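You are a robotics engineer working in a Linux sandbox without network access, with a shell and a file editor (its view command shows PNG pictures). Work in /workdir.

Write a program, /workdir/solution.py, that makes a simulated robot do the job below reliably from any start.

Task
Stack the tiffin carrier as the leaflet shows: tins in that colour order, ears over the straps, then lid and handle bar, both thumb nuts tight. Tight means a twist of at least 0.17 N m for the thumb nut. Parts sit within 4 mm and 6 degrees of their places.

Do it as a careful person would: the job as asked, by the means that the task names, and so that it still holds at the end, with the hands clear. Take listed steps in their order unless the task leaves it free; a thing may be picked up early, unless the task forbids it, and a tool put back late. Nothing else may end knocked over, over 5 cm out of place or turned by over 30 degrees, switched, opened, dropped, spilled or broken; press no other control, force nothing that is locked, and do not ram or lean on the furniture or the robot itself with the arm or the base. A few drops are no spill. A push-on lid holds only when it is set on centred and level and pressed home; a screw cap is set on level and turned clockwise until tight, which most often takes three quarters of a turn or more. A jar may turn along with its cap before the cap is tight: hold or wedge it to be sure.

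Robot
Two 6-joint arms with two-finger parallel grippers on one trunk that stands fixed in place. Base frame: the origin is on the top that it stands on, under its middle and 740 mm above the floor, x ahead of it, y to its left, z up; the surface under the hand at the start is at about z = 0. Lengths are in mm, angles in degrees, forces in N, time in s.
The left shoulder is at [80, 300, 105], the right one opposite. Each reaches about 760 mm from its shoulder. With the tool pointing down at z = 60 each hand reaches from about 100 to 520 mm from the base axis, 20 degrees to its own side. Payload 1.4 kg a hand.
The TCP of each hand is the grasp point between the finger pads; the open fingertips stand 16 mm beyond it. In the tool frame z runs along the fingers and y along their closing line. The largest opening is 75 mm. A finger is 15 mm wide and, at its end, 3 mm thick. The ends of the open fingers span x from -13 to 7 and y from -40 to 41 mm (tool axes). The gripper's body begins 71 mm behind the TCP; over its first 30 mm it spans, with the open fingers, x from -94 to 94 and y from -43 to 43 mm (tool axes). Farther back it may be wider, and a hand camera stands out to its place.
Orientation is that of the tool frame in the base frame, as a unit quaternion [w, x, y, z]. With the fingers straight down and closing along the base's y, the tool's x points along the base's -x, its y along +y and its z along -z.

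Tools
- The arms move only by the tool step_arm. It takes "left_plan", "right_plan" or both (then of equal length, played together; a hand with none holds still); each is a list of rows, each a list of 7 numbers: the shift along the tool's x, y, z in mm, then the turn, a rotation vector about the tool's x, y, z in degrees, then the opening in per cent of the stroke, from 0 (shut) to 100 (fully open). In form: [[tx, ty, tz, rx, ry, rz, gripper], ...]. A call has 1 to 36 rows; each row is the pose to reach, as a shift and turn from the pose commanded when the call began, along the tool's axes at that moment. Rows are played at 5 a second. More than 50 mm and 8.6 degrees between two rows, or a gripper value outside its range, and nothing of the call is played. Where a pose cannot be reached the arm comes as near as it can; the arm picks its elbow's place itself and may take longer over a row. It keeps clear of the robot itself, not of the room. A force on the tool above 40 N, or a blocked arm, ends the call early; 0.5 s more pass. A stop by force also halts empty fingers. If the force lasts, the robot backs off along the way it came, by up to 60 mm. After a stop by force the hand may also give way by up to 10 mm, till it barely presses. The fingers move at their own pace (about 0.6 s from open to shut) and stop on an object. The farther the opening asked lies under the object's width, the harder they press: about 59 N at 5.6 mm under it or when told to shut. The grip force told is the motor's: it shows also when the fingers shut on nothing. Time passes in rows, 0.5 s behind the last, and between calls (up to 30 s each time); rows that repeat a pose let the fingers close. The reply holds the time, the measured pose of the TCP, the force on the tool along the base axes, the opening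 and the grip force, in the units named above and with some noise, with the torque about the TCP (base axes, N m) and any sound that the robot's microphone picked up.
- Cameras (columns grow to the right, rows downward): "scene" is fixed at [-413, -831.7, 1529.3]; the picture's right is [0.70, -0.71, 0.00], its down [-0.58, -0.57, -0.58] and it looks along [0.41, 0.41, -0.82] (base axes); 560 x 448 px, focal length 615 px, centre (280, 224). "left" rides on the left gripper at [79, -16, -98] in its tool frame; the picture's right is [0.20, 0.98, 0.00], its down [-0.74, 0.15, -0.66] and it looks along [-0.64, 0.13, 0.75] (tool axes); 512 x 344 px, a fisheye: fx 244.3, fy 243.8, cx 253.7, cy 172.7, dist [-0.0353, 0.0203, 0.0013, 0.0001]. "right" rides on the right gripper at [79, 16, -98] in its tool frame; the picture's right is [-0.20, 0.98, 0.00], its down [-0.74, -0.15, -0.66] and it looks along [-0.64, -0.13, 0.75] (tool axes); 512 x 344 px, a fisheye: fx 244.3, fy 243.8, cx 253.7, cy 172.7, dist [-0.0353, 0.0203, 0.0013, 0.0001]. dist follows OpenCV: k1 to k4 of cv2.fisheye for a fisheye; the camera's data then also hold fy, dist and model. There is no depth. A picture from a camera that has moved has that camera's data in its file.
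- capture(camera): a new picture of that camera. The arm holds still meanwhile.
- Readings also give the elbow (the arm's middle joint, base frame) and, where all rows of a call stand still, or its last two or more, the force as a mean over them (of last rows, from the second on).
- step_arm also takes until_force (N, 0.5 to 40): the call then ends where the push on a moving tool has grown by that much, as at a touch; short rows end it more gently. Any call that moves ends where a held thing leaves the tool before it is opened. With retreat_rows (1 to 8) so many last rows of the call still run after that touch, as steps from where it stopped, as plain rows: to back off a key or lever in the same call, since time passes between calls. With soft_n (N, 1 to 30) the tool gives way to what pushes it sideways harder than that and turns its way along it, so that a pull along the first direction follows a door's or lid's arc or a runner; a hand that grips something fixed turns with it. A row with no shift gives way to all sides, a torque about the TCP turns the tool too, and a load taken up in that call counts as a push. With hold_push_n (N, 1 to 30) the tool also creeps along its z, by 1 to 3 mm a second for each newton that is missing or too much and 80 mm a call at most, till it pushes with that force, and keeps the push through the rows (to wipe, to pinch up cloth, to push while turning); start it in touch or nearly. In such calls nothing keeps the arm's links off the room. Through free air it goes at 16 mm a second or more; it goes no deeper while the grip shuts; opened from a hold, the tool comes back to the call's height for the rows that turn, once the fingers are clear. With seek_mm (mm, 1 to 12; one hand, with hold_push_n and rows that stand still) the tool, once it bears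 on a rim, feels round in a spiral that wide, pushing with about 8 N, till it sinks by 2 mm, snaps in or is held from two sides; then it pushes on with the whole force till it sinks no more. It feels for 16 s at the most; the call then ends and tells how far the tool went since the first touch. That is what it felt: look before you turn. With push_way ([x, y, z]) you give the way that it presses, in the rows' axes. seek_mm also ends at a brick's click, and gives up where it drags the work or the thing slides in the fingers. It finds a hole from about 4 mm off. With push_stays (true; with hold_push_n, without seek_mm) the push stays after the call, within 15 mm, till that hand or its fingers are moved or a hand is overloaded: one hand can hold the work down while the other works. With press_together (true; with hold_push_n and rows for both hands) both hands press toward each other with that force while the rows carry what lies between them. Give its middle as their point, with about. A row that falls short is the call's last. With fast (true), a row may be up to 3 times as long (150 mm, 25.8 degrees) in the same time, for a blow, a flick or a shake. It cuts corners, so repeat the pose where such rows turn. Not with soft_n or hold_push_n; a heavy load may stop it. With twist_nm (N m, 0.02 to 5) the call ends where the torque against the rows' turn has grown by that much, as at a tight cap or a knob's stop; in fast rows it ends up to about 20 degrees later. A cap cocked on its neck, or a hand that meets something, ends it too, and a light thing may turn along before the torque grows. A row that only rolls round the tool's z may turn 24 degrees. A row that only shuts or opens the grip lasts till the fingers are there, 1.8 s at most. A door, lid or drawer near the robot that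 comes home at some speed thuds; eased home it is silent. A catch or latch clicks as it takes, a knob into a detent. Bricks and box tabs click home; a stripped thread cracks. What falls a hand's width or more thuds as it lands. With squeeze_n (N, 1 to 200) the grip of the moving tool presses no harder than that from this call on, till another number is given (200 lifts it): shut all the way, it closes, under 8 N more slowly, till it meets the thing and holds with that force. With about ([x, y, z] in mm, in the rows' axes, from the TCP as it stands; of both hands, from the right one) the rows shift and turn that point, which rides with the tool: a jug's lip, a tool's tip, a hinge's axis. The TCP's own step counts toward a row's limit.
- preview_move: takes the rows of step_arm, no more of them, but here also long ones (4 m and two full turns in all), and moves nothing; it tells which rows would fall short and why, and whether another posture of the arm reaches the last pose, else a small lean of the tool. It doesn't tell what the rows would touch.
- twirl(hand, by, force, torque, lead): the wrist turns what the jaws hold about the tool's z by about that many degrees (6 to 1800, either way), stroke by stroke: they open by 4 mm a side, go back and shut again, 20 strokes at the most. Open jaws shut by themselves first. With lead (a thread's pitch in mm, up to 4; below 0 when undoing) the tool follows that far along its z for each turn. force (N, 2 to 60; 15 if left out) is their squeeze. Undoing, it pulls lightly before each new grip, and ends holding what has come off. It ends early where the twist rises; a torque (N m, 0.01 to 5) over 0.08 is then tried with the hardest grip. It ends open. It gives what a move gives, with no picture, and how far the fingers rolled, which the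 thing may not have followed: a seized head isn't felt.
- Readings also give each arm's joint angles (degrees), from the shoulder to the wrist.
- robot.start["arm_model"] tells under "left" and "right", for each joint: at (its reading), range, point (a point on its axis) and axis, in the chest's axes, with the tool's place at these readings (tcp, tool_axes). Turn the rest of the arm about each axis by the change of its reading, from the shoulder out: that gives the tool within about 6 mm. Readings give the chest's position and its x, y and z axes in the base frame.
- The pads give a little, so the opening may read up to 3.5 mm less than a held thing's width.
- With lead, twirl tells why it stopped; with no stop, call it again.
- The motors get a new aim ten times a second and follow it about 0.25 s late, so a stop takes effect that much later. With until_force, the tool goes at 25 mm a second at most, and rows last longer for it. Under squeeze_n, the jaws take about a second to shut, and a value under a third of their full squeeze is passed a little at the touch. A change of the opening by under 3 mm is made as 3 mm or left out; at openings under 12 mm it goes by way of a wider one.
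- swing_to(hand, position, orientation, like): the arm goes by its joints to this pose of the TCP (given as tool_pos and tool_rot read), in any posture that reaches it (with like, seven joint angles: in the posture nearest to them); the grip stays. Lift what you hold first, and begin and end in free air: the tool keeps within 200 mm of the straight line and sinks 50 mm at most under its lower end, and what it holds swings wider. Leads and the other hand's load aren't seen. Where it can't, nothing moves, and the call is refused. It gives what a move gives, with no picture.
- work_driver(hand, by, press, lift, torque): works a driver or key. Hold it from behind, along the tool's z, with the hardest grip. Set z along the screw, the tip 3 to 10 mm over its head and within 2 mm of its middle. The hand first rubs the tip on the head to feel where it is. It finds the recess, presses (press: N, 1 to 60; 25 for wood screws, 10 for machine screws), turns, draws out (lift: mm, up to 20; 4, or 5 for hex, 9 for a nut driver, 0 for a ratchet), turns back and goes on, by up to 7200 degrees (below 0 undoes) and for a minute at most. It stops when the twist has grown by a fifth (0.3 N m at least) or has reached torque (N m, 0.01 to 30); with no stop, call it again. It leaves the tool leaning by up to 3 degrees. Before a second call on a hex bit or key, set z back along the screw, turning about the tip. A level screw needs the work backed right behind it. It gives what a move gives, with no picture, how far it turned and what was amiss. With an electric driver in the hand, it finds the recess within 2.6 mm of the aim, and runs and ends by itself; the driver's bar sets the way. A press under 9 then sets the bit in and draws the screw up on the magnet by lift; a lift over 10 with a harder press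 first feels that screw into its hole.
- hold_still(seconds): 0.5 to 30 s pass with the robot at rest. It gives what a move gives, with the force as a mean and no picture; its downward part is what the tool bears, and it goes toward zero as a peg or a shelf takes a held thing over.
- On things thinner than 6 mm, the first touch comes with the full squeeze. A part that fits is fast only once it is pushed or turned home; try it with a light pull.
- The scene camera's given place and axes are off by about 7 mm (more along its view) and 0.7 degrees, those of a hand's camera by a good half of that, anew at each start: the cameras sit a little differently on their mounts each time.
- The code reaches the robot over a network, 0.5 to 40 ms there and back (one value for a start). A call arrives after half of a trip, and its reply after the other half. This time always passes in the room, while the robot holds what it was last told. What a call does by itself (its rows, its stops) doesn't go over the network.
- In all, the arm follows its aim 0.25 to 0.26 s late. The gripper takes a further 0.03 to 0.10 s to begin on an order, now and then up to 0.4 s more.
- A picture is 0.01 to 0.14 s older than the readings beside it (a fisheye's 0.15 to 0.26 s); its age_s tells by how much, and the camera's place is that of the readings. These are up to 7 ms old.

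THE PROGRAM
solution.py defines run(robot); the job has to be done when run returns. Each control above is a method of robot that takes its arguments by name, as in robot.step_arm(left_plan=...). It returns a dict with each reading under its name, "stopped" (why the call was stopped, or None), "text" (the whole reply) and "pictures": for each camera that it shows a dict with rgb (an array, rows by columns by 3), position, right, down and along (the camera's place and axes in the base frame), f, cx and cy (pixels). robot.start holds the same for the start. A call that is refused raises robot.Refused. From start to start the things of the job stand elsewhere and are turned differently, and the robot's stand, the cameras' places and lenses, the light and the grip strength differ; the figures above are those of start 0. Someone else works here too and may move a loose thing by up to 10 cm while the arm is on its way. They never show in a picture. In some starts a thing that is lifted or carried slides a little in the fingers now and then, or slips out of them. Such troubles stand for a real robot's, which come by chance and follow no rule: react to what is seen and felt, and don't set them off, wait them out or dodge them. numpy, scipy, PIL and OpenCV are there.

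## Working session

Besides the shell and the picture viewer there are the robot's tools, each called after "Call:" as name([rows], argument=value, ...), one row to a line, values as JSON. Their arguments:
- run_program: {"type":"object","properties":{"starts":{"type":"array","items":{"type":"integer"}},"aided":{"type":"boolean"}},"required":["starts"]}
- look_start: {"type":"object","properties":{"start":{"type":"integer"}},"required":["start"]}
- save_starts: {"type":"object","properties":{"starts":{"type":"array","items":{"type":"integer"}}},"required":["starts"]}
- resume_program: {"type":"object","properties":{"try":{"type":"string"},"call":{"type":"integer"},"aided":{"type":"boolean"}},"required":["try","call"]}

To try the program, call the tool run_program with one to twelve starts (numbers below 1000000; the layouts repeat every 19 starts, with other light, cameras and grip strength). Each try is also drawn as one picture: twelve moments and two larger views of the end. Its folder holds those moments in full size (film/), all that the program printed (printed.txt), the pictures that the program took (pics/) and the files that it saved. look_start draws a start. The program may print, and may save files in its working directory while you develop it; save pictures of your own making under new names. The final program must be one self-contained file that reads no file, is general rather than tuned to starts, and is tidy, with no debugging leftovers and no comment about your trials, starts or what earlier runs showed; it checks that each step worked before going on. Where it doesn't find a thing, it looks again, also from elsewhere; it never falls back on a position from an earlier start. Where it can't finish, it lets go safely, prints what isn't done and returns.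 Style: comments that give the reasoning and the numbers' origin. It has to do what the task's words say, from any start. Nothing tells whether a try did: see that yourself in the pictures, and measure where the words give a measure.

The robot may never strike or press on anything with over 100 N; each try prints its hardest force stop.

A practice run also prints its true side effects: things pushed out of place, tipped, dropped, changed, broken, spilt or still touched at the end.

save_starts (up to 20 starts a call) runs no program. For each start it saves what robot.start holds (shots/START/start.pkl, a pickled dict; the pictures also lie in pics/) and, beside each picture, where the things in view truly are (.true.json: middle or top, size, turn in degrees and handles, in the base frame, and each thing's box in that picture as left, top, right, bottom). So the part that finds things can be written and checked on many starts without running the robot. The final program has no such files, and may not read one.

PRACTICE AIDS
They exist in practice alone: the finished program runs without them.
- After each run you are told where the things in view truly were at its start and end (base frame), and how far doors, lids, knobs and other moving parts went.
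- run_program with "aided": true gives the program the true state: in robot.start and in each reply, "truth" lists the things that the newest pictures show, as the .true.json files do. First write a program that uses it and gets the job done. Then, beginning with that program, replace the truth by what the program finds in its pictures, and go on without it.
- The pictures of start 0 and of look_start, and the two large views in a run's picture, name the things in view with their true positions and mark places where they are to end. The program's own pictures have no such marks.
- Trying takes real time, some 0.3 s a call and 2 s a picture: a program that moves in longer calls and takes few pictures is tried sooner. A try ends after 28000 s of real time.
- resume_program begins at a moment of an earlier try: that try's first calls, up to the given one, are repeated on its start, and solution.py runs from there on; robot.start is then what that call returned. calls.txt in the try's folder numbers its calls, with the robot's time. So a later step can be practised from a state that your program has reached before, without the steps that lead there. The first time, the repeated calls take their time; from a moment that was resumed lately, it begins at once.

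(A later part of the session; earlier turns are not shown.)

Call:
run_program(starts=[100,101,102,103,104,105,106,107,108,109,110,111])

```text
start 100: the program ran to its end; ended at 1218 s after 863 calls; force stops 0; side effects: none; picture: runs/031_start100/film.png
truly, at the start (base frame, mm): tiffin carrier frame middle [328.0, -185.0, 86.0], turned -84.0 degrees; tiffin tin middle [375.0, -442.0, 31.0], turned -178.0 degrees; tiffin tin middle [191.0, 10.0, 31.0], turned 175.0 degrees; tiffin tin middle [377.0, 0.0, 31.0], turned -90.0 degrees; tiffin lid middle [183.0, -400.0, 22.0], turned 4.0 degrees; handle bar middle [257.0, 216.0, 29.0], turned -87.0 degrees; thumb nut middle [326.0, 163.0, 15.0], turned 128.0 degrees; thumb nut middle [423.0, 143.0, 15.0], turned -22.0 degrees; tiffin carrier leaflet middle [575.0, -213.0, 133.0], turned -92.0 degrees; parts board middle [296.0, -415.0, 4.0], turned -89.0 degrees; parts board middle [302.0, 60.0, 4.0], turned -90.0 degrees; ribbon spool middle [617.0, 435.0, 15.0], turned 90.0 degrees; face towel middle [401.0, -608.0, 24.0], its own corners [[390.0, -542.0, 18.0], [431.0, -619.0, 3.0], [431.0, -547.0, 22.0], [301.0, -703.0, 4.0]], 24% lying open
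truly, at the end (base frame, mm): tiffin carrier frame middle [330.0, -185.0, 86.0], turned -95.0 degrees; tiffin tin middle [331.0, -184.0, 31.0], turned -95.0 degrees; tiffin tin middle [331.0, -185.0, 72.0], turned 85.0 degrees; tiffin tin middle [331.0, -184.0, 113.0], turned -95.0 degrees; tiffin lid middle [331.0, -185.0, 143.0], turned -1.0 degrees; handle bar middle [329.0, -186.0, 179.0], turned -95.0 degrees; thumb nut middle [336.0, -117.0, 170.0], turned 54.0 degrees; thumb nut middle [324.0, -253.0, 170.0], turned -69.0 degrees; parts board middle [296.0, -415.0, 4.0], turned -89.0 degrees; face towel middle [401.0, -608.0, 24.0], its own corners [[390.0, -542.0, 18.0], [431.0, -619.0, 3.0], [431.0, -547.0, 22.0], [301.0, -703.0, 4.0]], 24% lying open; parts board middle [302.0, 60.0, 4.0], turned -90.0 degrees; gift napkin middle [411.0, -778.0, 18.0], its own corners [[356.0, -854.0, 25.0], [456.0, -819.0, 2.0], [456.0, -820.0, 20.0], [312.0, -774.0, 5.0]], 22% lying open
The tiffin carrier is stacked and both thumb nuts are tight.

start 101: the program ran to its end; ended at 1259 s after 890 calls; force stops 0; side effects: none; picture: runs/031_start101/film.png
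truly, at the start (base frame, mm): tiffin carrier frame middle [295.0, -204.0, 86.0], turned -80.0 degrees; tiffin tin middle [393.0, -406.0, 31.0], turned -90.0 degrees; tiffin tin middle [232.0, 3.0, 31.0], turned -88.0 degrees; tiffin tin middle [377.0, -9.0, 31.0], turned 88.0 degrees; tiffin lid middle [187.0, -431.0, 22.0], turned 56.0 degrees; handle bar middle [267.0, 122.0, 30.0], turned 4.0 degrees; thumb nut middle [409.0, 179.0, 15.0], turned -96.0 degrees; thumb nut middle [308.0, 214.0, 11.0], turned -64.0 degrees; parts board middle [318.0, -407.0, 4.0], turned -90.0 degrees; tiffin carrier leaflet middle [577.0, -195.0, 133.0], turned -90.0 degrees; parts board middle [304.0, 66.0, 4.0], turned -88.0 degrees; ribbon spool middle [617.0, 435.0, 15.0], turned 90.0 degrees; face towel middle [401.0, -608.0, 24.0], its own corners [[390.0, -542.0, 18.0], [431.0, -619.0, 3.0], [431.0, -547.0, 22.0], [301.0, -703.0, 4.0]], 24% lying open
truly, at the end (base frame, mm): tiffin carrier frame middle [289.0, -210.0, 86.0], turned -91.0 degrees; tiffin tin middle [289.0, -210.0, 31.0], turned -90.0 degrees; tiffin tin middle [289.0, -210.0, 72.0], turned -90.0 degrees; tiffin tin middle [289.0, -210.0, 113.0], turned 90.0 degrees; tiffin lid middle [288.0, -211.0, 143.0], turned 153.0 degrees; handle bar middle [289.0, -210.0, 179.0], turned -91.0 degrees; thumb nut middle [290.0, -141.0, 170.0], turned -115.0 degrees; thumb nut middle [288.0, -278.0, 170.0], turned 93.0 degrees; parts board middle [318.0, -407.0, 4.0], turned -90.0 degrees; face towel middle [401.0, -608.0, 24.0], its own corners [[390.0, -542.0, 18.0], [431.0, -619.0, 3.0], [431.0, -547.0, 22.0], [301.0, -703.0, 4.0]], 24% lying open; ribbon spool middle [617.0, 435.0, 15.0], turned 90.0 degrees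; parts board middle [304.0, 66.0, 4.0], turned -88.0 degrees; gift napkin middle [411.0, -778.0, 18.0], its own corners [[356.0, -854.0, 25.0], [456.0, -819.0, 2.0], [456.0, -820.0, 20.0], [312.0, -774.0, 5.0]], 22% lying open
The tiffin carrier is stacked and both thumb nuts are tight.

start 102: the program ran to its end; ended at 1241 s after 833 calls; force stops 0; side effects: none; picture: runs/031_start102/film.png
truly, at the start (base frame, mm): tiffin carrier frame middle [413.0, -200.0, 86.0], turned 6.0 degrees; tiffin tin middle [400.0, -440.0, 31.0], turned 14.0 degrees; tiffin tin middle [253.0, 5.0, 31.0], turned -93.0 degrees; tiffin tin middle [403.0, -3.0, 31.0], turned -93.0 degrees; tiffin lid middle [223.0, -422.0, 22.0], turned 21.0 degrees; handle bar middle [335.0, 116.0, 30.0], turned -3.0 degrees; thumb nut middle [468.0, 201.0, 11.0], turned -140.0 degrees; thumb nut middle [489.0, 115.0, 10.0], turned -88.0 degrees; parts board middle [336.0, -385.0, 4.0], turned -85.0 degrees; tiffin carrier leaflet middle [619.0, -196.0, 133.0], turned -88.0 degrees; parts board middle [331.0, 61.0, 4.0], turned -93.0 degrees; ribbon spool middle [667.0, 435.0, 15.0], turned 90.0 degrees; face towel middle [451.0, -608.0, 24.0], its own corners [[440.0, -542.0, 18.0], [481.0, -619.0, 3.0], [481.0, -547.0, 22.0], [351.0, -703.0, 4.0]], 24% lying open
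truly, at the end (base frame, mm): tiffin carrier frame middle [411.0, -201.0, 86.0], turned 0.0 degrees; tiffin tin middle [411.0, -202.0, 31.0], turned 0.0 degrees; tiffin tin middle [410.0, -202.0, 72.0], turned -180.0 degrees; tiffin tin middle [410.0, -202.0, 113.0], turned -180.0 degrees; tiffin lid middle [409.0, -202.0, 143.0], turned 40.0 degrees; handle bar middle [411.0, -201.0, 179.0], turned 0.0 degrees; thumb nut middle [479.0, -201.0, 170.0], turned -59.0 degrees; thumb nut middle [342.0, -201.0, 170.0], turned 158.0 degrees; parts board middle [336.0, -385.0, 4.0], turned -85.0 degrees; face towel middle [451.0, -608.0, 24.0], its own corners [[440.0, -542.0, 18.0], [481.0, -619.0, 3.0], [481.0, -547.0, 22.0], [351.0, -703.0, 4.0]], 24% lying open; parts board middle [331.0, 61.0, 4.0], turned -93.0 degrees
Setback: the left hand has no room to turn the thumb nut.
The tiffin carrier is stacked and both thumb nuts are tight.

start 103: the program ran to its end; ended at 1249 s after 857 calls; force stops 0; side effects: none; picture: runs/031_start103/film.png
truly, at the start (base frame, mm): tiffin carrier frame middle [339.0, -55.0, 86.0], turned 7.0 degrees; tiffin tin middle [431.0, -259.0, 31.0], turned 84.0 degrees; tiffin tin middle [271.0, 158.0, 31.0], turned -94.0 degrees; tiffin tin middle [420.0, 148.0, 31.0], turned -94.0 degrees; tiffin lid middle [265.0, -263.0, 22.0], turned -85.0 degrees; handle bar middle [343.0, 291.0, 30.0], turned -165.0 degrees; thumb nut middle [474.0, 293.0, 15.0], turned -139.0 degrees; thumb nut middle [387.0, 359.0, 10.0], turned 24.0 degrees; parts board middle [340.0, -257.0, 4.0], turned -85.0 degrees; parts board middle [350.0, 213.0, 4.0], turned -94.0 degrees; face towel middle [451.0, -458.0, 24.0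], its own corners [[440.0, -392.0, 18.0], [481.0, -469.0, 3.0], [481.0, -397.0, 22.0], [351.0, -553.0, 4.0]], 24% lying open; tiffin carrier leaflet middle [623.0, -82.0, 133.0], turned -91.0 degrees; gift napkin middle [461.0, -628.0, 18.0], its own corners [[406.0, -704.0, 25.0], [506.0, -669.0, 2.0], [506.0, -670.0, 20.0], [362.0, -624.0, 5.0]], 22% lying open; ribbon spool middle [677.0, -595.0, 15.0], turned 90.0 degrees
truly, at the end (base frame, mm): tiffin carrier frame middle [338.0, -55.0, 86.0], turned 5.0 degrees; tiffin tin middle [339.0, -55.0, 31.0], turned -175.0 degrees; tiffin tin middle [339.0, -54.0, 72.0], turned -175.0 degrees; tiffin tin middle [339.0, -55.0, 113.0], turned -175.0 degrees; tiffin lid middle [339.0, -54.0, 143.0], turned -26.0 degrees; handle bar middle [339.0, -55.0, 179.0], turned -175.0 degrees; thumb nut middle [406.0, -49.0, 170.0], turned 91.0 degrees; thumb nut middle [270.0, -61.0, 170.0], turned -172.0 degrees; face towel middle [451.0, -458.0, 24.0], its own corners [[440.0, -392.0, 18.0], [481.0, -469.0, 3.0], [481.0, -397.0, 22.0], [351.0, -553.0, 4.0]], 24% lying open; parts board middle [350.0, 213.0, 4.0], turned -94.0 degrees; gift napkin middle [461.0, -628.0, 18.0], its own corners [[406.0, -704.0, 25.0], [506.0, -669.0, 2.0], [506.0, -670.0, 20.0], [362.0, -624.0, 5.0]], 22% lying open; parts board middle [340.0, -257.0, 4.0], turned -85.0 degrees
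The tiffin carrier is stacked and both thumb nuts are tight.

start 104: the program ran to its end; ended at 1227 s after 853 calls; force stops 0; side effects: none; picture: runs/031_start104/film.png
truly, at the start (base frame, mm): tiffin carrier frame middle [290.0, -67.0, 86.0], turned -3.0 degrees; tiffin tin middle [442.0, -262.0, 31.0], turned -91.0 degrees; tiffin tin middle [277.0, 150.0, 31.0], turned -90.0 degrees; tiffin tin middle [427.0, 150.0, 31.0], turned -90.0 degrees; tiffin lid middle [263.0, -258.0, 22.0], turned 17.0 degrees; handle bar middle [352.0, 265.0, 30.0], turned 0.0 degrees; thumb nut middle [476.0, 306.0, 15.0], turned -108.0 degrees; thumb nut middle [311.0, 349.0, 15.0], turned -176.0 degrees; parts board middle [367.0, -261.0, 4.0], turned -91.0 degrees; parts board middle [352.0, 210.0, 4.0], turned -90.0 degrees; face towel middle [451.0, -458.0, 24.0], its own corners [[440.0, -392.0, 18.0], [481.0, -469.0, 3.0], [481.0, -397.0, 22.0], [351.0, -553.0, 4.0]], 24% lying open; tiffin carrier leaflet middle [627.0, -45.0, 133.0], turned -90.0 degrees; gift napkin middle [461.0, -628.0, 18.0], its own corners [[406.0, -704.0, 25.0], [506.0, -669.0, 2.0], [506.0, -670.0, 20.0], [362.0, -624.0, 5.0]], 22% lying open; ribbon spool middle [667.0, 585.0, 15.0], turned 90.0 degrees
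truly, at the end (base frame, mm): tiffin carrier frame middle [287.0, -67.0, 86.0], turned -10.0 degrees; tiffin tin middle [288.0, -68.0, 31.0], turned -10.0 degrees; tiffin tin middle [287.0, -67.0, 72.0], turned 170.0 degrees; tiffin tin middle [287.0, -67.0, 113.0], turned 171.0 degrees; tiffin lid middle [286.0, -67.0, 143.0], turned 58.0 degrees; handle bar middle [288.0, -66.0, 179.0], turned -10.0 degrees; thumb nut middle [220.0, -56.0, 170.0], turned 130.0 degrees; thumb nut middle [355.0, -79.0, 170.0], turned 119.0 degrees; face towel middle [451.0, -458.0, 24.0], its own corners [[440.0, -392.0, 18.0], [481.0, -469.0, 3.0], [481.0, -397.0, 22.0], [351.0, -553.0, 4.0]], 24% lying open; parts board middle [352.0, 210.0, 4.0], turned -90.0 degrees; gift napkin middle [461.0, -628.0, 18.0], its own corners [[406.0, -704.0, 25.0], [506.0, -669.0, 2.0], [506.0, -670.0, 20.0], [362.0, -624.0, 5.0]], 22% lying open; parts board middle [367.0, -261.0, 4.0], turned -91.0 degrees
Setback: a move of the left arm fell short (stopped in row 9 (left hand): the held thing left the tool; the commanded pose is now the measured one).
The tiffin carrier is stacked and both thumb nuts are tight.

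start 105: the program ran to its end; ended at 1549 s after 1097 calls; force stops 0; side effects: none; picture: runs/031_start105/film.png
truly, at the start (base frame, mm): tiffin carrier frame middle [382.0, -47.0, 86.0], turned 27.0 degrees; tiffin tin middle [426.0, -251.0, 31.0], turned -91.0 degrees; tiffin tin middle [236.0, 154.0, 31.0], turned 26.0 degrees; tiffin tin middle [427.0, 150.0, 31.0], turned -90.0 degrees; tiffin lid middle [249.0, -242.0, 22.0], turned 179.0 degrees; handle bar middle [352.0, 265.0, 30.0], turned 0.0 degrees; thumb nut middle [307.0, 322.0, 15.0], turned 90.0 degrees; thumb nut middle [486.0, 317.0, 15.0], turned -117.0 degrees; parts board middle [351.0, -249.0, 4.0], turned -91.0 degrees; parts board middle [352.0, 210.0, 4.0], turned -90.0 degrees; face towel middle [451.0, -458.0, 24.0], its own corners [[440.0, -392.0, 18.0], [481.0, -469.0, 3.0], [481.0, -397.0, 22.0], [351.0, -553.0, 4.0]], 24% lying open; tiffin carrier leaflet middle [631.0, -64.0, 133.0], turned -88.0 degrees; gift napkin middle [461.0, -628.0, 18.0], its own corners [[406.0, -704.0, 25.0], [506.0, -669.0, 2.0], [506.0, -670.0, 20.0], [362.0, -624.0, 5.0]], 22% lying open; ribbon spool middle [677.0, -595.0, 15.0], turned 90.0 degrees
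truly, at the end (base frame, mm): tiffin carrier frame middle [381.0, -48.0, 86.0], turned 19.0 degrees; tiffin tin middle [382.0, -48.0, 31.0], turned -161.0 degrees; tiffin tin middle [381.0, -49.0, 72.0], turned 19.0 degrees; tiffin tin middle [381.0, -48.0, 113.0], turned -161.0 degrees; tiffin lid middle [380.0, -47.0, 143.0], turned -138.0 degrees; handle bar middle [380.0, -48.0, 179.0], turned 19.0 degrees; thumb nut middle [446.0, -26.0, 170.0], turned -50.0 degrees; thumb nut middle [316.0, -70.0, 170.0], turned 141.0 degrees; face towel middle [451.0, -458.0, 24.0], its own corners [[440.0, -392.0, 18.0], [481.0, -469.0, 3.0], [481.0, -397.0, 22.0], [351.0, -553.0, 4.0]], 24% lying open; parts board middle [352.0, 210.0, 4.0], turned -90.0 degrees; gift napkin middle [461.0, -628.0, 18.0], its own corners [[406.0, -704.0, 25.0], [506.0, -669.0, 2.0], [506.0, -670.0, 20.0], [362.0, -624.0, 5.0]], 22% lying open; parts board middle [351.0, -249.0, 4.0], turned -91.0 degrees
Setback: the thumb nut doesn't sit right.
Setback: a move of the left arm fell short (out of reach).
Setback: a move of the left arm fell short (out of reach).
Setback: a move of the left arm fell short (out of reach).
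Setback: a move of the left arm fell short (out of reach).
The tiffin carrier is stacked and both thumb nuts are tight.

start 106: the program ran to its end; ended at 1174 s after 814 calls; force stops 0; side effects: none; picture: runs/031_start106/film.png
truly, at the start (base frame, mm): tiffin carrier frame middle [359.0, -141.0, 86.0], turned 111.0 degrees; tiffin tin middle [386.0, -350.0, 31.0], turned -88.0 degrees; tiffin tin middle [227.0, 50.0, 31.0], turned -90.0 degrees; tiffin tin middle [377.0, 50.0, 31.0], turned -90.0 degrees; tiffin lid middle [223.0, -345.0, 22.0], turned -170.0 degrees; handle bar middle [302.0, 165.0, 30.0], turned 0.0 degrees; thumb nut middle [283.0, 259.0, 9.0], turned -89.0 degrees; thumb nut middle [278.0, 215.0, 15.0], turned -148.0 degrees; parts board middle [311.0, -353.0, 4.0], turned -88.0 degrees; parts board middle [302.0, 110.0, 4.0], turned -90.0 degrees; tiffin carrier leaflet middle [582.0, -120.0, 133.0], turned -89.0 degrees; face towel middle [401.0, -558.0, 24.0], its own corners [[390.0, -492.0, 18.0], [431.0, -569.0, 3.0], [431.0, -497.0, 22.0], [301.0, -653.0, 4.0]], 24% lying open; gift napkin middle [411.0, -728.0, 18.0], its own corners [[356.0, -804.0, 25.0], [456.0, -769.0, 2.0], [456.0, -770.0, 20.0], [312.0, -724.0, 5.0]], 22% lying open
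truly, at the end (base frame, mm): tiffin carrier frame middle [360.0, -147.0, 86.0], turned 101.0 degrees; tiffin tin middle [361.0, -147.0, 31.0], turned -79.0 degrees; tiffin tin middle [360.0, -147.0, 72.0], turned -78.0 degrees; tiffin tin middle [361.0, -147.0, 113.0], turned -78.0 degrees; tiffin lid middle [362.0, -146.0, 143.0], turned -89.0 degrees; handle bar middle [361.0, -146.0, 179.0], turned -79.0 degrees; thumb nut middle [374.0, -214.0, 170.0], turned 143.0 degrees; thumb nut middle [347.0, -79.0, 170.0], turned 76.0 degrees; face towel middle [401.0, -558.0, 24.0], its own corners [[390.0, -492.0, 18.0], [431.0, -569.0, 3.0], [431.0, -497.0, 22.0], [301.0, -653.0, 4.0]], 24% lying open; parts board middle [311.0, -353.0, 4.0], turned -88.0 degrees; parts board middle [302.0, 110.0, 4.0], turned -90.0 degrees; gift napkin middle [411.0, -728.0, 18.0], its own corners [[356.0, -804.0, 25.0], [456.0, -769.0, 2.0], [456.0, -770.0, 20.0], [312.0, -724.0, 5.0]], 22% lying open
The tiffin carrier is stacked and both thumb nuts are tight.

start 107: the program ran to its end; ended at 1303 s after 894 calls; force stops 0; side effects: none; picture: runs/031_start107/film.png
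truly, at the start (base frame, mm): tiffin carrier frame middle [368.0, -53.0, 86.0], turned -1.0 degrees; tiffin tin middle [427.0, -239.0, 31.0], turned -88.0 degrees; tiffin tin middle [273.0, 132.0, 31.0], turned -94.0 degrees; tiffin tin middle [423.0, 122.0, 31.0], turned -94.0 degrees; tiffin lid middle [252.0, -284.0, 22.0], turned 175.0 degrees; handle bar middle [492.0, 291.0, 30.0], turned 130.0 degrees; thumb nut middle [317.0, 284.0, 15.0], turned -173.0 degrees; thumb nut middle [368.0, 323.0, 15.0], turned -149.0 degrees; parts board middle [352.0, -241.0, 4.0], turned -88.0 degrees; parts board middle [352.0, 187.0, 4.0], turned -94.0 degrees; face towel middle [451.0, -458.0, 24.0], its own corners [[440.0, -392.0, 18.0], [481.0, -469.0, 3.0], [481.0, -397.0, 22.0], [351.0, -553.0, 4.0]], 24% lying open; tiffin carrier leaflet middle [623.0, -24.0, 133.0], turned -89.0 degrees; gift napkin middle [461.0, -628.0, 18.0], its own corners [[406.0, -704.0, 25.0], [506.0, -669.0, 2.0], [506.0, -670.0, 20.0], [362.0, -624.0, 5.0]], 22% lying open; ribbon spool middle [667.0, 585.0, 15.0], turned 90.0 degrees
truly, at the end (base frame, mm): tiffin carrier frame middle [363.0, -52.0, 86.0], turned -7.0 degrees; tiffin tin middle [363.0, -52.0, 31.0], turned 172.0 degrees; tiffin tin middle [363.0, -52.0, 72.0], turned 172.0 degrees; tiffin tin middle [362.0, -53.0, 113.0], turned 173.0 degrees; tiffin lid middle [361.0, -52.0, 143.0], turned -155.0 degrees; handle bar middle [362.0, -51.0, 179.0], turned 173.0 degrees; thumb nut middle [431.0, -61.0, 170.0], turned 43.0 degrees; thumb nut middle [295.0, -43.0, 170.0], turned 94.0 degrees; face towel middle [451.0, -458.0, 24.0], its own corners [[440.0, -392.0, 18.0], [481.0, -469.0, 3.0], [481.0, -397.0, 22.0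], [351.0, -553.0, 4.0]], 24% lying open; parts board middle [352.0, 187.0, 4.0], turned -94.0 degrees; gift napkin middle [461.0, -628.0, 18.0], its own corners [[406.0, -704.0, 25.0], [506.0, -669.0, 2.0], [506.0, -670.0, 20.0], [362.0, -624.0, 5.0]], 22% lying open; parts board middle [352.0, -241.0, 4.0], turned -88.0 degrees
Setback: a move of the right arm fell short (stopped in row 6 (right hand): the held thing left the tool; the commanded pose is now the measured one).
The tiffin carrier is stacked and both thumb nuts are tight.

start 108: the program ran to its end; ended at 1242 s after 873 calls; force stops 0; side effects: none; picture: runs/031_start108/film.png
truly, at the start (base frame, mm): tiffin carrier frame middle [318.0, -148.0, 86.0], turned 22.0 degrees; tiffin tin middle [391.0, -351.0, 31.0], turned -89.0 degrees; tiffin tin middle [175.0, 76.0, 31.0], turned 173.0 degrees; tiffin tin middle [355.0, 64.0, 31.0], turned -95.0 degrees; tiffin lid middle [194.0, -352.0, 22.0], turned -168.0 degrees; handle bar middle [290.0, 185.0, 30.0], turned -5.0 degrees; thumb nut middle [335.0, 223.0, 15.0], turned 131.0 degrees; thumb nut middle [398.0, 274.0, 12.0], turned 180.0 degrees; parts board middle [316.0, -352.0, 4.0], turned -89.0 degrees; tiffin carrier leaflet middle [583.0, -166.0, 133.0], turned -89.0 degrees; parts board middle [285.0, 131.0, 4.0], turned -95.0 degrees; face towel middle [401.0, -558.0, 24.0], its own corners [[390.0, -492.0, 18.0], [431.0, -569.0, 3.0], [431.0, -497.0, 22.0], [301.0, -653.0, 4.0]], 24% lying open; ribbon spool middle [617.0, 485.0, 15.0], turned 90.0 degrees; gift napkin middle [411.0, -728.0, 18.0], its own corners [[356.0, -804.0, 25.0], [456.0, -769.0, 2.0], [456.0, -770.0, 20.0], [312.0, -724.0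, 5.0]], 22% lying open
truly, at the end (base frame, mm): tiffin carrier frame middle [319.0, -149.0, 86.0], turned 18.0 degrees; tiffin tin middle [319.0, -149.0, 31.0], turned 18.0 degrees; tiffin tin middle [319.0, -148.0, 72.0], turned -162.0 degrees; tiffin tin middle [319.0, -148.0, 113.0], turned -161.0 degrees; tiffin lid middle [319.0, -148.0, 143.0], turned -83.0 degrees; handle bar middle [319.0, -148.0, 179.0], turned 18.0 degrees; thumb nut middle [384.0, -127.0, 170.0], turned -1.0 degrees; thumb nut middle [253.0, -170.0, 170.0], turned -80.0 degrees; face towel middle [401.0, -558.0, 24.0], its own corners [[390.0, -492.0, 18.0], [431.0, -569.0, 3.0], [431.0, -497.0, 22.0], [301.0, -653.0, 4.0]], 24% lying open; parts board middle [316.0, -352.0, 4.0], turned -89.0 degrees; parts board middle [285.0, 131.0, 4.0], turned -95.0 degrees; gift napkin middle [411.0, -728.0, 18.0], its own corners [[356.0, -804.0, 25.0], [456.0, -769.0, 2.0], [456.0, -770.0, 20.0], [312.0, -724.0, 5.0]], 22% lying open; ribbon spool middle [617.0, 485.0, 15.0], turned 90.0 degrees
Setback: the tin is caught on something.
Setback: the tin didn't come along.
Setback: a move of the left arm fell short (out of reach).
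The tiffin carrier is stacked and both thumb nuts are tight.

start 109: the program ran to its end; ended at 1474 s after 1041 calls; force stops 1, the hardest at 45 N; side effects: none; picture: runs/031_start109/film.png
truly, at the start (base frame, mm): tiffin carrier frame middle [382.0, -67.0, 86.0], turned -91.0 degrees; tiffin tin middle [420.0, -255.0, 31.0], turned -90.0 degrees; tiffin tin middle [245.0, 167.0, 31.0], turned -96.0 degrees; tiffin tin middle [394.0, 151.0, 31.0], turned -96.0 degrees; tiffin lid middle [259.0, -265.0, 22.0], turned 18.0 degrees; handle bar middle [407.0, 265.0, 30.0], turned 177.0 degrees; thumb nut middle [309.0, 376.0, 12.0], turned -2.0 degrees; thumb nut middle [430.0, 328.0, 15.0], turned 78.0 degrees; parts board middle [345.0, -254.0, 4.0], turned -90.0 degrees; parts board middle [326.0, 219.0, 4.0], turned -96.0 degrees; face towel middle [451.0, -458.0, 24.0], its own corners [[440.0, -392.0, 18.0], [481.0, -469.0, 3.0], [481.0, -397.0, 22.0], [351.0, -553.0, 4.0]], 24% lying open; tiffin carrier leaflet middle [611.0, -38.0, 133.0], turned -91.0 degrees; gift napkin middle [461.0, -628.0, 18.0], its own corners [[406.0, -704.0, 25.0], [506.0, -669.0, 2.0], [506.0, -670.0, 20.0], [362.0, -624.0, 5.0]], 22% lying open; ribbon spool middle [677.0, -595.0, 15.0], turned 90.0 degrees
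truly, at the end (base frame, mm): tiffin carrier frame middle [387.0, -66.0, 86.0], turned -98.0 degrees; tiffin tin middle [387.0, -66.0, 31.0], turned -98.0 degrees; tiffin tin middle [387.0, -66.0, 72.0], turned -98.0 degrees; tiffin tin middle [387.0, -66.0, 113.0], turned -98.0 degrees; tiffin lid middle [388.0, -66.0, 143.0], turned 36.0 degrees; handle bar middle [387.0, -66.0, 179.0], turned 83.0 degrees; thumb nut middle [377.0, -134.0, 170.0], turned 105.0 degrees; thumb nut middle [396.0, 2.0, 170.0], turned 1.0 degrees; face towel middle [451.0, -458.0, 24.0], its own corners [[440.0, -392.0, 18.0], [481.0, -469.0, 3.0], [481.0, -397.0, 22.0], [351.0, -553.0, 4.0]], 24% lying open; parts board middle [326.0, 219.0, 4.0], turned -96.0 degrees; parts board middle [345.0, -254.0, 4.0], turned -90.0 degrees; gift napkin middle [461.0, -628.0, 18.0], its own corners [[406.0, -704.0, 25.0], [506.0, -669.0, 2.0], [506.0, -670.0, 20.0], [362.0, -624.0, 5.0]], 22% lying open
Setback: a move of the left arm fell short (stopped in row 5 (left hand): the force on the tool passed its limit at 45 N (the readings are from after the stop) (hand on the robot's body); the commanded pose is now the measured one).
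Setback: the left arm didn't get where it was sent.
The tiffin carrier is stacked and both thumb nuts are tight.

start 110: the program ran to its end; ended at 1298 s after 919 calls; force stops 0; side effects: none; picture: runs/031_start110/film.png
truly, at the start (base frame, mm): tiffin carrier frame middle [349.0, -147.0, 86.0], turned -98.0 degrees; tiffin tin middle [409.0, -327.0, 31.0], turned 3.0 degrees; tiffin tin middle [228.0, 91.0, 31.0], turned -97.0 degrees; tiffin tin middle [384.0, 55.0, 31.0], turned 70.0 degrees; tiffin lid middle [241.0, -366.0, 22.0], turned -177.0 degrees; handle bar middle [316.0, 196.0, 30.0], turned -7.0 degrees; thumb nut middle [352.0, 259.0, 15.0], turned -88.0 degrees; thumb nut middle [447.0, 245.0, 15.0], turned -52.0 degrees; parts board middle [347.0, -348.0, 4.0], turned -90.0 degrees; parts board middle [309.0, 141.0, 4.0], turned -97.0 degrees; tiffin carrier leaflet middle [629.0, -156.0, 133.0], turned -92.0 degrees; face towel middle [451.0, -558.0, 24.0], its own corners [[440.0, -492.0, 18.0], [481.0, -569.0, 3.0], [481.0, -497.0, 22.0], [351.0, -653.0, 4.0]], 24% lying open
truly, at the end (base frame, mm): tiffin carrier frame middle [353.0, -142.0, 86.0], turned -112.0 degrees; tiffin tin middle [354.0, -142.0, 31.0], turned 68.0 degrees; tiffin tin middle [354.0, -142.0, 72.0], turned -112.0 degrees; tiffin tin middle [354.0, -142.0, 113.0], turned 68.0 degrees; tiffin lid middle [353.0, -142.0, 143.0], turned -117.0 degrees; handle bar middle [354.0, -141.0, 179.0], turned -112.0 degrees; thumb nut middle [379.0, -78.0, 170.0], turned 142.0 degrees; thumb nut middle [328.0, -205.0, 170.0], turned -147.0 degrees; parts board middle [347.0, -348.0, 4.0], turned -90.0 degrees; face towel middle [451.0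, -558.0, 24.0], its own corners [[440.0, -492.0, 18.0], [481.0, -569.0, 3.0], [481.0, -497.0, 22.0], [351.0, -653.0, 4.0]], 24% lying open; parts board middle [309.0, 141.0, 4.0], turned -97.0 degrees; gift napkin middle [461.0, -728.0, 18.0], its own corners [[406.0, -804.0, 25.0], [506.0, -769.0, 2.0], [506.0, -770.0, 20.0], [362.0, -724.0, 5.0]], 22% lying open
The tiffin carrier is stacked and both thumb nuts are tight.

start 111: the program ran to its end; ended at 1130 s after 784 calls; force stops 0; side effects: none; picture: runs/031_start111/film.png
truly, at the start (base frame, mm): tiffin carrier frame middle [297.0, -145.0, 86.0], turned 34.0 degrees; tiffin tin middle [420.0, -362.0, 31.0], turned -93.0 degrees; tiffin tin middle [256.0, 69.0, 31.0], turned 3.0 degrees; tiffin tin middle [428.0, 52.0, 31.0], turned -90.0 degrees; tiffin lid middle [225.0, -376.0, 22.0], turned 25.0 degrees; handle bar middle [353.0, 168.0, 30.0], turned 0.0 degrees; thumb nut middle [309.0, 225.0, 15.0], turned 90.0 degrees; thumb nut middle [473.0, 209.0, 15.0], turned 85.0 degrees; parts board middle [345.0, -359.0, 4.0], turned -93.0 degrees; parts board middle [353.0, 113.0, 4.0], turned -90.0 degrees; tiffin carrier leaflet middle [624.0, -155.0, 133.0], turned -93.0 degrees; face towel middle [451.0, -558.0, 24.0], its own corners [[440.0, -492.0, 18.0], [481.0, -569.0, 3.0], [481.0, -497.0, 22.0], [351.0, -653.0, 4.0]], 24% lying open; ribbon spool middle [667.0, 485.0, 15.0], turned 90.0 degrees
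truly, at the end (base frame, mm): tiffin carrier frame middle [299.0, -145.0, 86.0], turned 24.0 degrees; tiffin tin middle [299.0, -145.0, 31.0], turned 24.0 degrees; tiffin tin middle [299.0, -144.0, 72.0], turned 24.0 degrees; tiffin tin middle [300.0, -145.0, 113.0], turned -155.0 degrees; tiffin lid middle [299.0, -144.0, 143.0], turned 75.0 degrees; handle bar middle [299.0, -146.0, 179.0], turned 24.0 degrees; thumb nut middle [236.0, -173.0, 170.0], turned -11.0 degrees; parts board middle [345.0, -359.0, 4.0], turned -93.0 degrees; face towel middle [451.0, -558.0, 24.0], its own corners [[440.0, -492.0, 18.0], [481.0, -569.0, 3.0], [481.0, -497.0, 22.0], [351.0, -653.0, 4.0]], 24% lying open; parts board middle [353.0, 113.0, 4.0], turned -90.0 degrees; gift napkin middle [461.0, -728.0, 18.0], its own corners [[406.0, -804.0, 25.0], [506.0, -769.0, 2.0], [506.0, -770.0, 20.0], [362.0, -724.0, 5.0]], 22% lying open
The tiffin carrier is stacked and both thumb nuts are tight.
```

```bash
cd /workdir; ls runs/031_start109 runs/031_start109/film; ls runs/031_start109/pics | wc -l; head -20 runs/031_start109/calls.txt; grep -n -i "stop\|short\|refus" runs/031_start109/calls.txt | head -20; cat dev/harness.py; cat dev/y2.py
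```

```text
runs/031_start109:
calls.txt
film
film.png
pics
printed.txt
solution.py

runs/031_start109/film:
00_0s.png
01_50s.png
02_95s.png
03_158s.png
04_247s.png
05_337s.png
06_518s.png
07_677s.png
08_839s.png
09_1032s.png
10_1215s.png
11_1474s.png
402
1 0.8 s swing_to
2 3.5 s step_arm
3 4.2 s swing_to
4 7.0 s step_arm
5 8.5 s step_arm
6 10.8 s step_arm
7 11.8 s hold_still
8 11.8 s capture
9 16.9 s step_arm
10 18.0 s hold_still
11 18.0 s capture
12 21.3 s step_arm
13 22.3 s hold_still
14 22.4 s capture
15 26.9 s step_arm
16 27.9 s hold_still
17 27.9 s capture
18 32.1 s step_arm
19 33.2 s hold_still
20 33.2 s capture


# ================================================================ development harness (not in the final program)
import pickle, time, os, io, sys, traceback

SHAPES = dict(FRAME=FRAME, TIN=TIN, LID=LID, BAR=BAR, NUT=NUT, LEAFLET=LEAFLET)
TRUE_NAMES = {TIN: 'tiffin tin', FRAME: 'tiffin carrier frame', LID: 'tiffin lid', BAR: 'handle bar', NUT: 'thumb nut', LEAFLET: 'tiffin carrier leaflet'}
np.set_printoptions(precision=2, suppress=True, linewidth=200, floatmode='fixed')
DEV = dict(n=0, clock=0.0, out='.', log=None, truth={}, overlay=True)


def say(*a):
    if DEV['log'] is None:
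        DEV['log'] = open(DEV['out'] + '/dev.txt', 'w')
    print('%d %.0fs' % (DEV['n'], DEV['clock']), *a, file=DEV['log'], flush=True)


class Recorder:
    def __init__(self, robot):
        self.robot, self.start, self.Refused = robot, robot.start, robot.Refused
        self.file = open('calls.pkl', 'wb')
        self.put('start', {}, robot.start)

    def put(self, name, kw, r):
        r = dict(r)
        r['pictures'] = {k: {**p, 'rgb': cv2.imencode('.png', np.asarray(p['rgb']))[1]} for k, p in r.get('pictures', {}).items()}
        pickle.dump((name, kw, r), self.file); self.file.flush()

    def __getattr__(self, name):
        def call(**kw):
            DEV['n'] += 1
            try:
                r = getattr(self.robot, name)(**kw)
            except self.Refused as e:
                self.put(name, kw, {'refused': str(e)}); say('REFUSED', name, e)
                raise
            self.put(name, kw, r); noted(name, r)
            return r
        return call


KNOWN_KEYS = ('tool_pos', 'tool_rot', 'contact_force', 'torque', 'gripper_width', 'finger_force', 'joint angles', 'elbow', 'chest', 'clock', 'text', 'pictures', 'truth', 'taken', 'joints allow', 'arm_model', 'mean force', 'stops so far')


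def noted(name, r):
    DEV['clock'] = r.get('clock', DEV['clock'])
    extra = {k: v for k, v in r.items() if v is not None and not any(w in k for w in KNOWN_KEYS)}
    if extra: say('NOTE', name, extra)
    if name == 'capture': DEV['truth'] = r.get('truth') or []


def overlay(world, view, seen, s=2):
    im = cv2.resize(np.clip(view.rgb[..., ::-1], 0, 255).astype(np.uint8), None, fx=s, fy=s, interpolation=cv2.INTER_CUBIC)
    def put(uv, col):
        for u in np.round((uv + .5) * s - .5).astype(int):
            if 0 <= u[0] < im.shape[1] and 0 <= u[1] < im.shape[0]: cv2.circle(im, tuple(map(int, u)), 1, col, -1)
    for p in world.known():
        if p in seen:
            uv = view.project(apply(p.place(), seen[p].rows[:, :3])); put(uv[seen[p].found], (255, 255, 0)); put(uv[~seen[p].found], (0, 0, 255))
        else:
            put(in_view(view, p.shape, p.place(), world.solids([p]))[1], (255, 0, 255))
    return im[::-1, ::-1].copy()


_look = World.look


def dev_look(self, arm, *a, **k):
    t = time.process_time()
    seen = _look(self, arm, *a, **k)
    say('look', arm.hand[0], '%.1f' % (time.process_time() - t), ' '.join('%s%d:%.2f/%d/%.0f%s' % (p.name.split()[-1][:3], self.parts.index(p), s.share, s.count, s.surprise, 'M' * int(getattr(s, 'moved', 0))) for p, s in seen.items()), '|', ' '.join('%s%d:%.2f/%d/%.0f' % (p.name.split()[-1][:3], self.parts.index(p), s.share, s.count, getattr(s, 'surprise', -1)) for p, s in self.failed))
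    self.failed = []
    if DEV['overlay']:
        os.makedirs(DEV['out'] + '/ov', exist_ok=True)
        cv2.imwrite(DEV['out'] + '/ov/%04d.jpg' % DEV['n'], overlay(self, self.view, seen), [cv2.IMWRITE_JPEG_QUALITY, 88])
    if DEV.get('hook'): DEV['hook'](self, arm, seen)
    return seen


World.look = dev_look


class Saver(pickle.Pickler):
    def persistent_id(self, o):
        if isinstance(o, Shape): return next(k for k, v in SHAPES.items() if v is o)
        if isinstance(o, type) and globals().get(o.__name__) is o and o.__module__ == __name__: return o.__name__
        if type(o).__name__ in ('Recorder', 'Replayer'): return 'ROBOT'


class Loader(pickle.Unpickler):
    def persistent_load(self, k):
        return DEV['robot'] if k == 'ROBOT' else globals()[k]


def checkpoint(job):
    job.done = getattr(job, 'done', 0) + 1
    say('CHECKPOINT', job.done)
    if DEV['out'] == '/tmp': return
    os.makedirs(DEV['out'] + '/ck', exist_ok=True)
    with open(DEV['out'] + '/ck/%d.pkl' % DEV['n'], 'wb') as f: Saver(f).dump((job, CHANCE.bit_generator.state))


def restore(path, robot):
    DEV['robot'] = robot
    job, CHANCE.bit_generator.state = Loader(open(path, 'rb')).load()
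    DEV['n'] = int(os.path.basename(path)[:-4])
    return job


def report(world):
    for a in world.arms: say(a.hand, 'stand', gap(pose(None, a.chain.base), a.parent.T), 'off', a.offset, 'bend', a.bend, 'cam', a.camera.T[:3, 3], '+-', np.sqrt(world.spread.diagonal()[a.camera.at][:3]), 'fr', a.friction)
    for p in world.parts:
        say(p.name, None if p.T is None else (p.middle().round(1).tolist(), round(heading(p.place()[:3, 0]), 1), round(float(tilt(p.place())), 1)))


def nut_truth(label=''):
    say('TRUTH', label, [(t['name'][:5], t['centre'], t['yaw'], t['tilt'], *[(k, v) for k, v in t.items() if k not in ('name', 'centre', 'yaw', 'tilt', 'size', 'foot_top_z')]) for t in DEV['truth'] if t['name'] in ('thumb nut', 'handle bar') and t['centre'][2] > 100])


def feel(arm, label=''):
    r = arm.reply
    say(label, 'F', r[arm.hand + '_contact_force'], 'T', r[arm.hand + '_torque'], 'Tz %.3f' % (read_pose(r, arm.hand)[:3, 2] @ r[arm.hand + '_torque']), 'w', arm.width, r[arm.hand + '_finger_force'], 'q', arm.q.round(0).astype(int), r['stopped'] or '')


def log_errors(world, arm, seen):
    for p in world.known():
        if (p.parent in world.arms or (p.shape is NUT and p.parent is world.frame)) and world.frame.T is not None and apart(p.middle(), world.frame.middle()) < 110:
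            e = rel_error(world, p)
            if e: say('  REL', p.name.split()[-1], 'err', e[0], '%.2f' % e[1], 'true', e[2], '%.2f' % e[3], 'tilt', e[4], e[5])


def run(robot):
    robot = Recorder(robot)
    DEV['events'], DEV['hook'] = open('events.pkl', 'wb'), log_errors
    words = open('/workdir/dev/resume.txt').read().split()
    job = restore(words[0], robot) if robot.start['clock'] > 0 else Job(robot)
    steps = job.steps()[getattr(job, 'done', 0):]
    if robot.start['clock'] > 0:
        job.right.other, job.left.other, job.both_cameras = job.left, job.right, False
        steps = ([('recover', job.recover)] + steps)[:1 + int(words[1])]
    try:
        while steps and job.persist(steps[0][1]):
            steps.pop(0)
        job.persist(job.stand_back)
        print("left:", [n for n, _ in steps][:1])
    except Exception:
        say(traceback.format_exc()[-900:]); print("CRASH")
    report(job.world)
```

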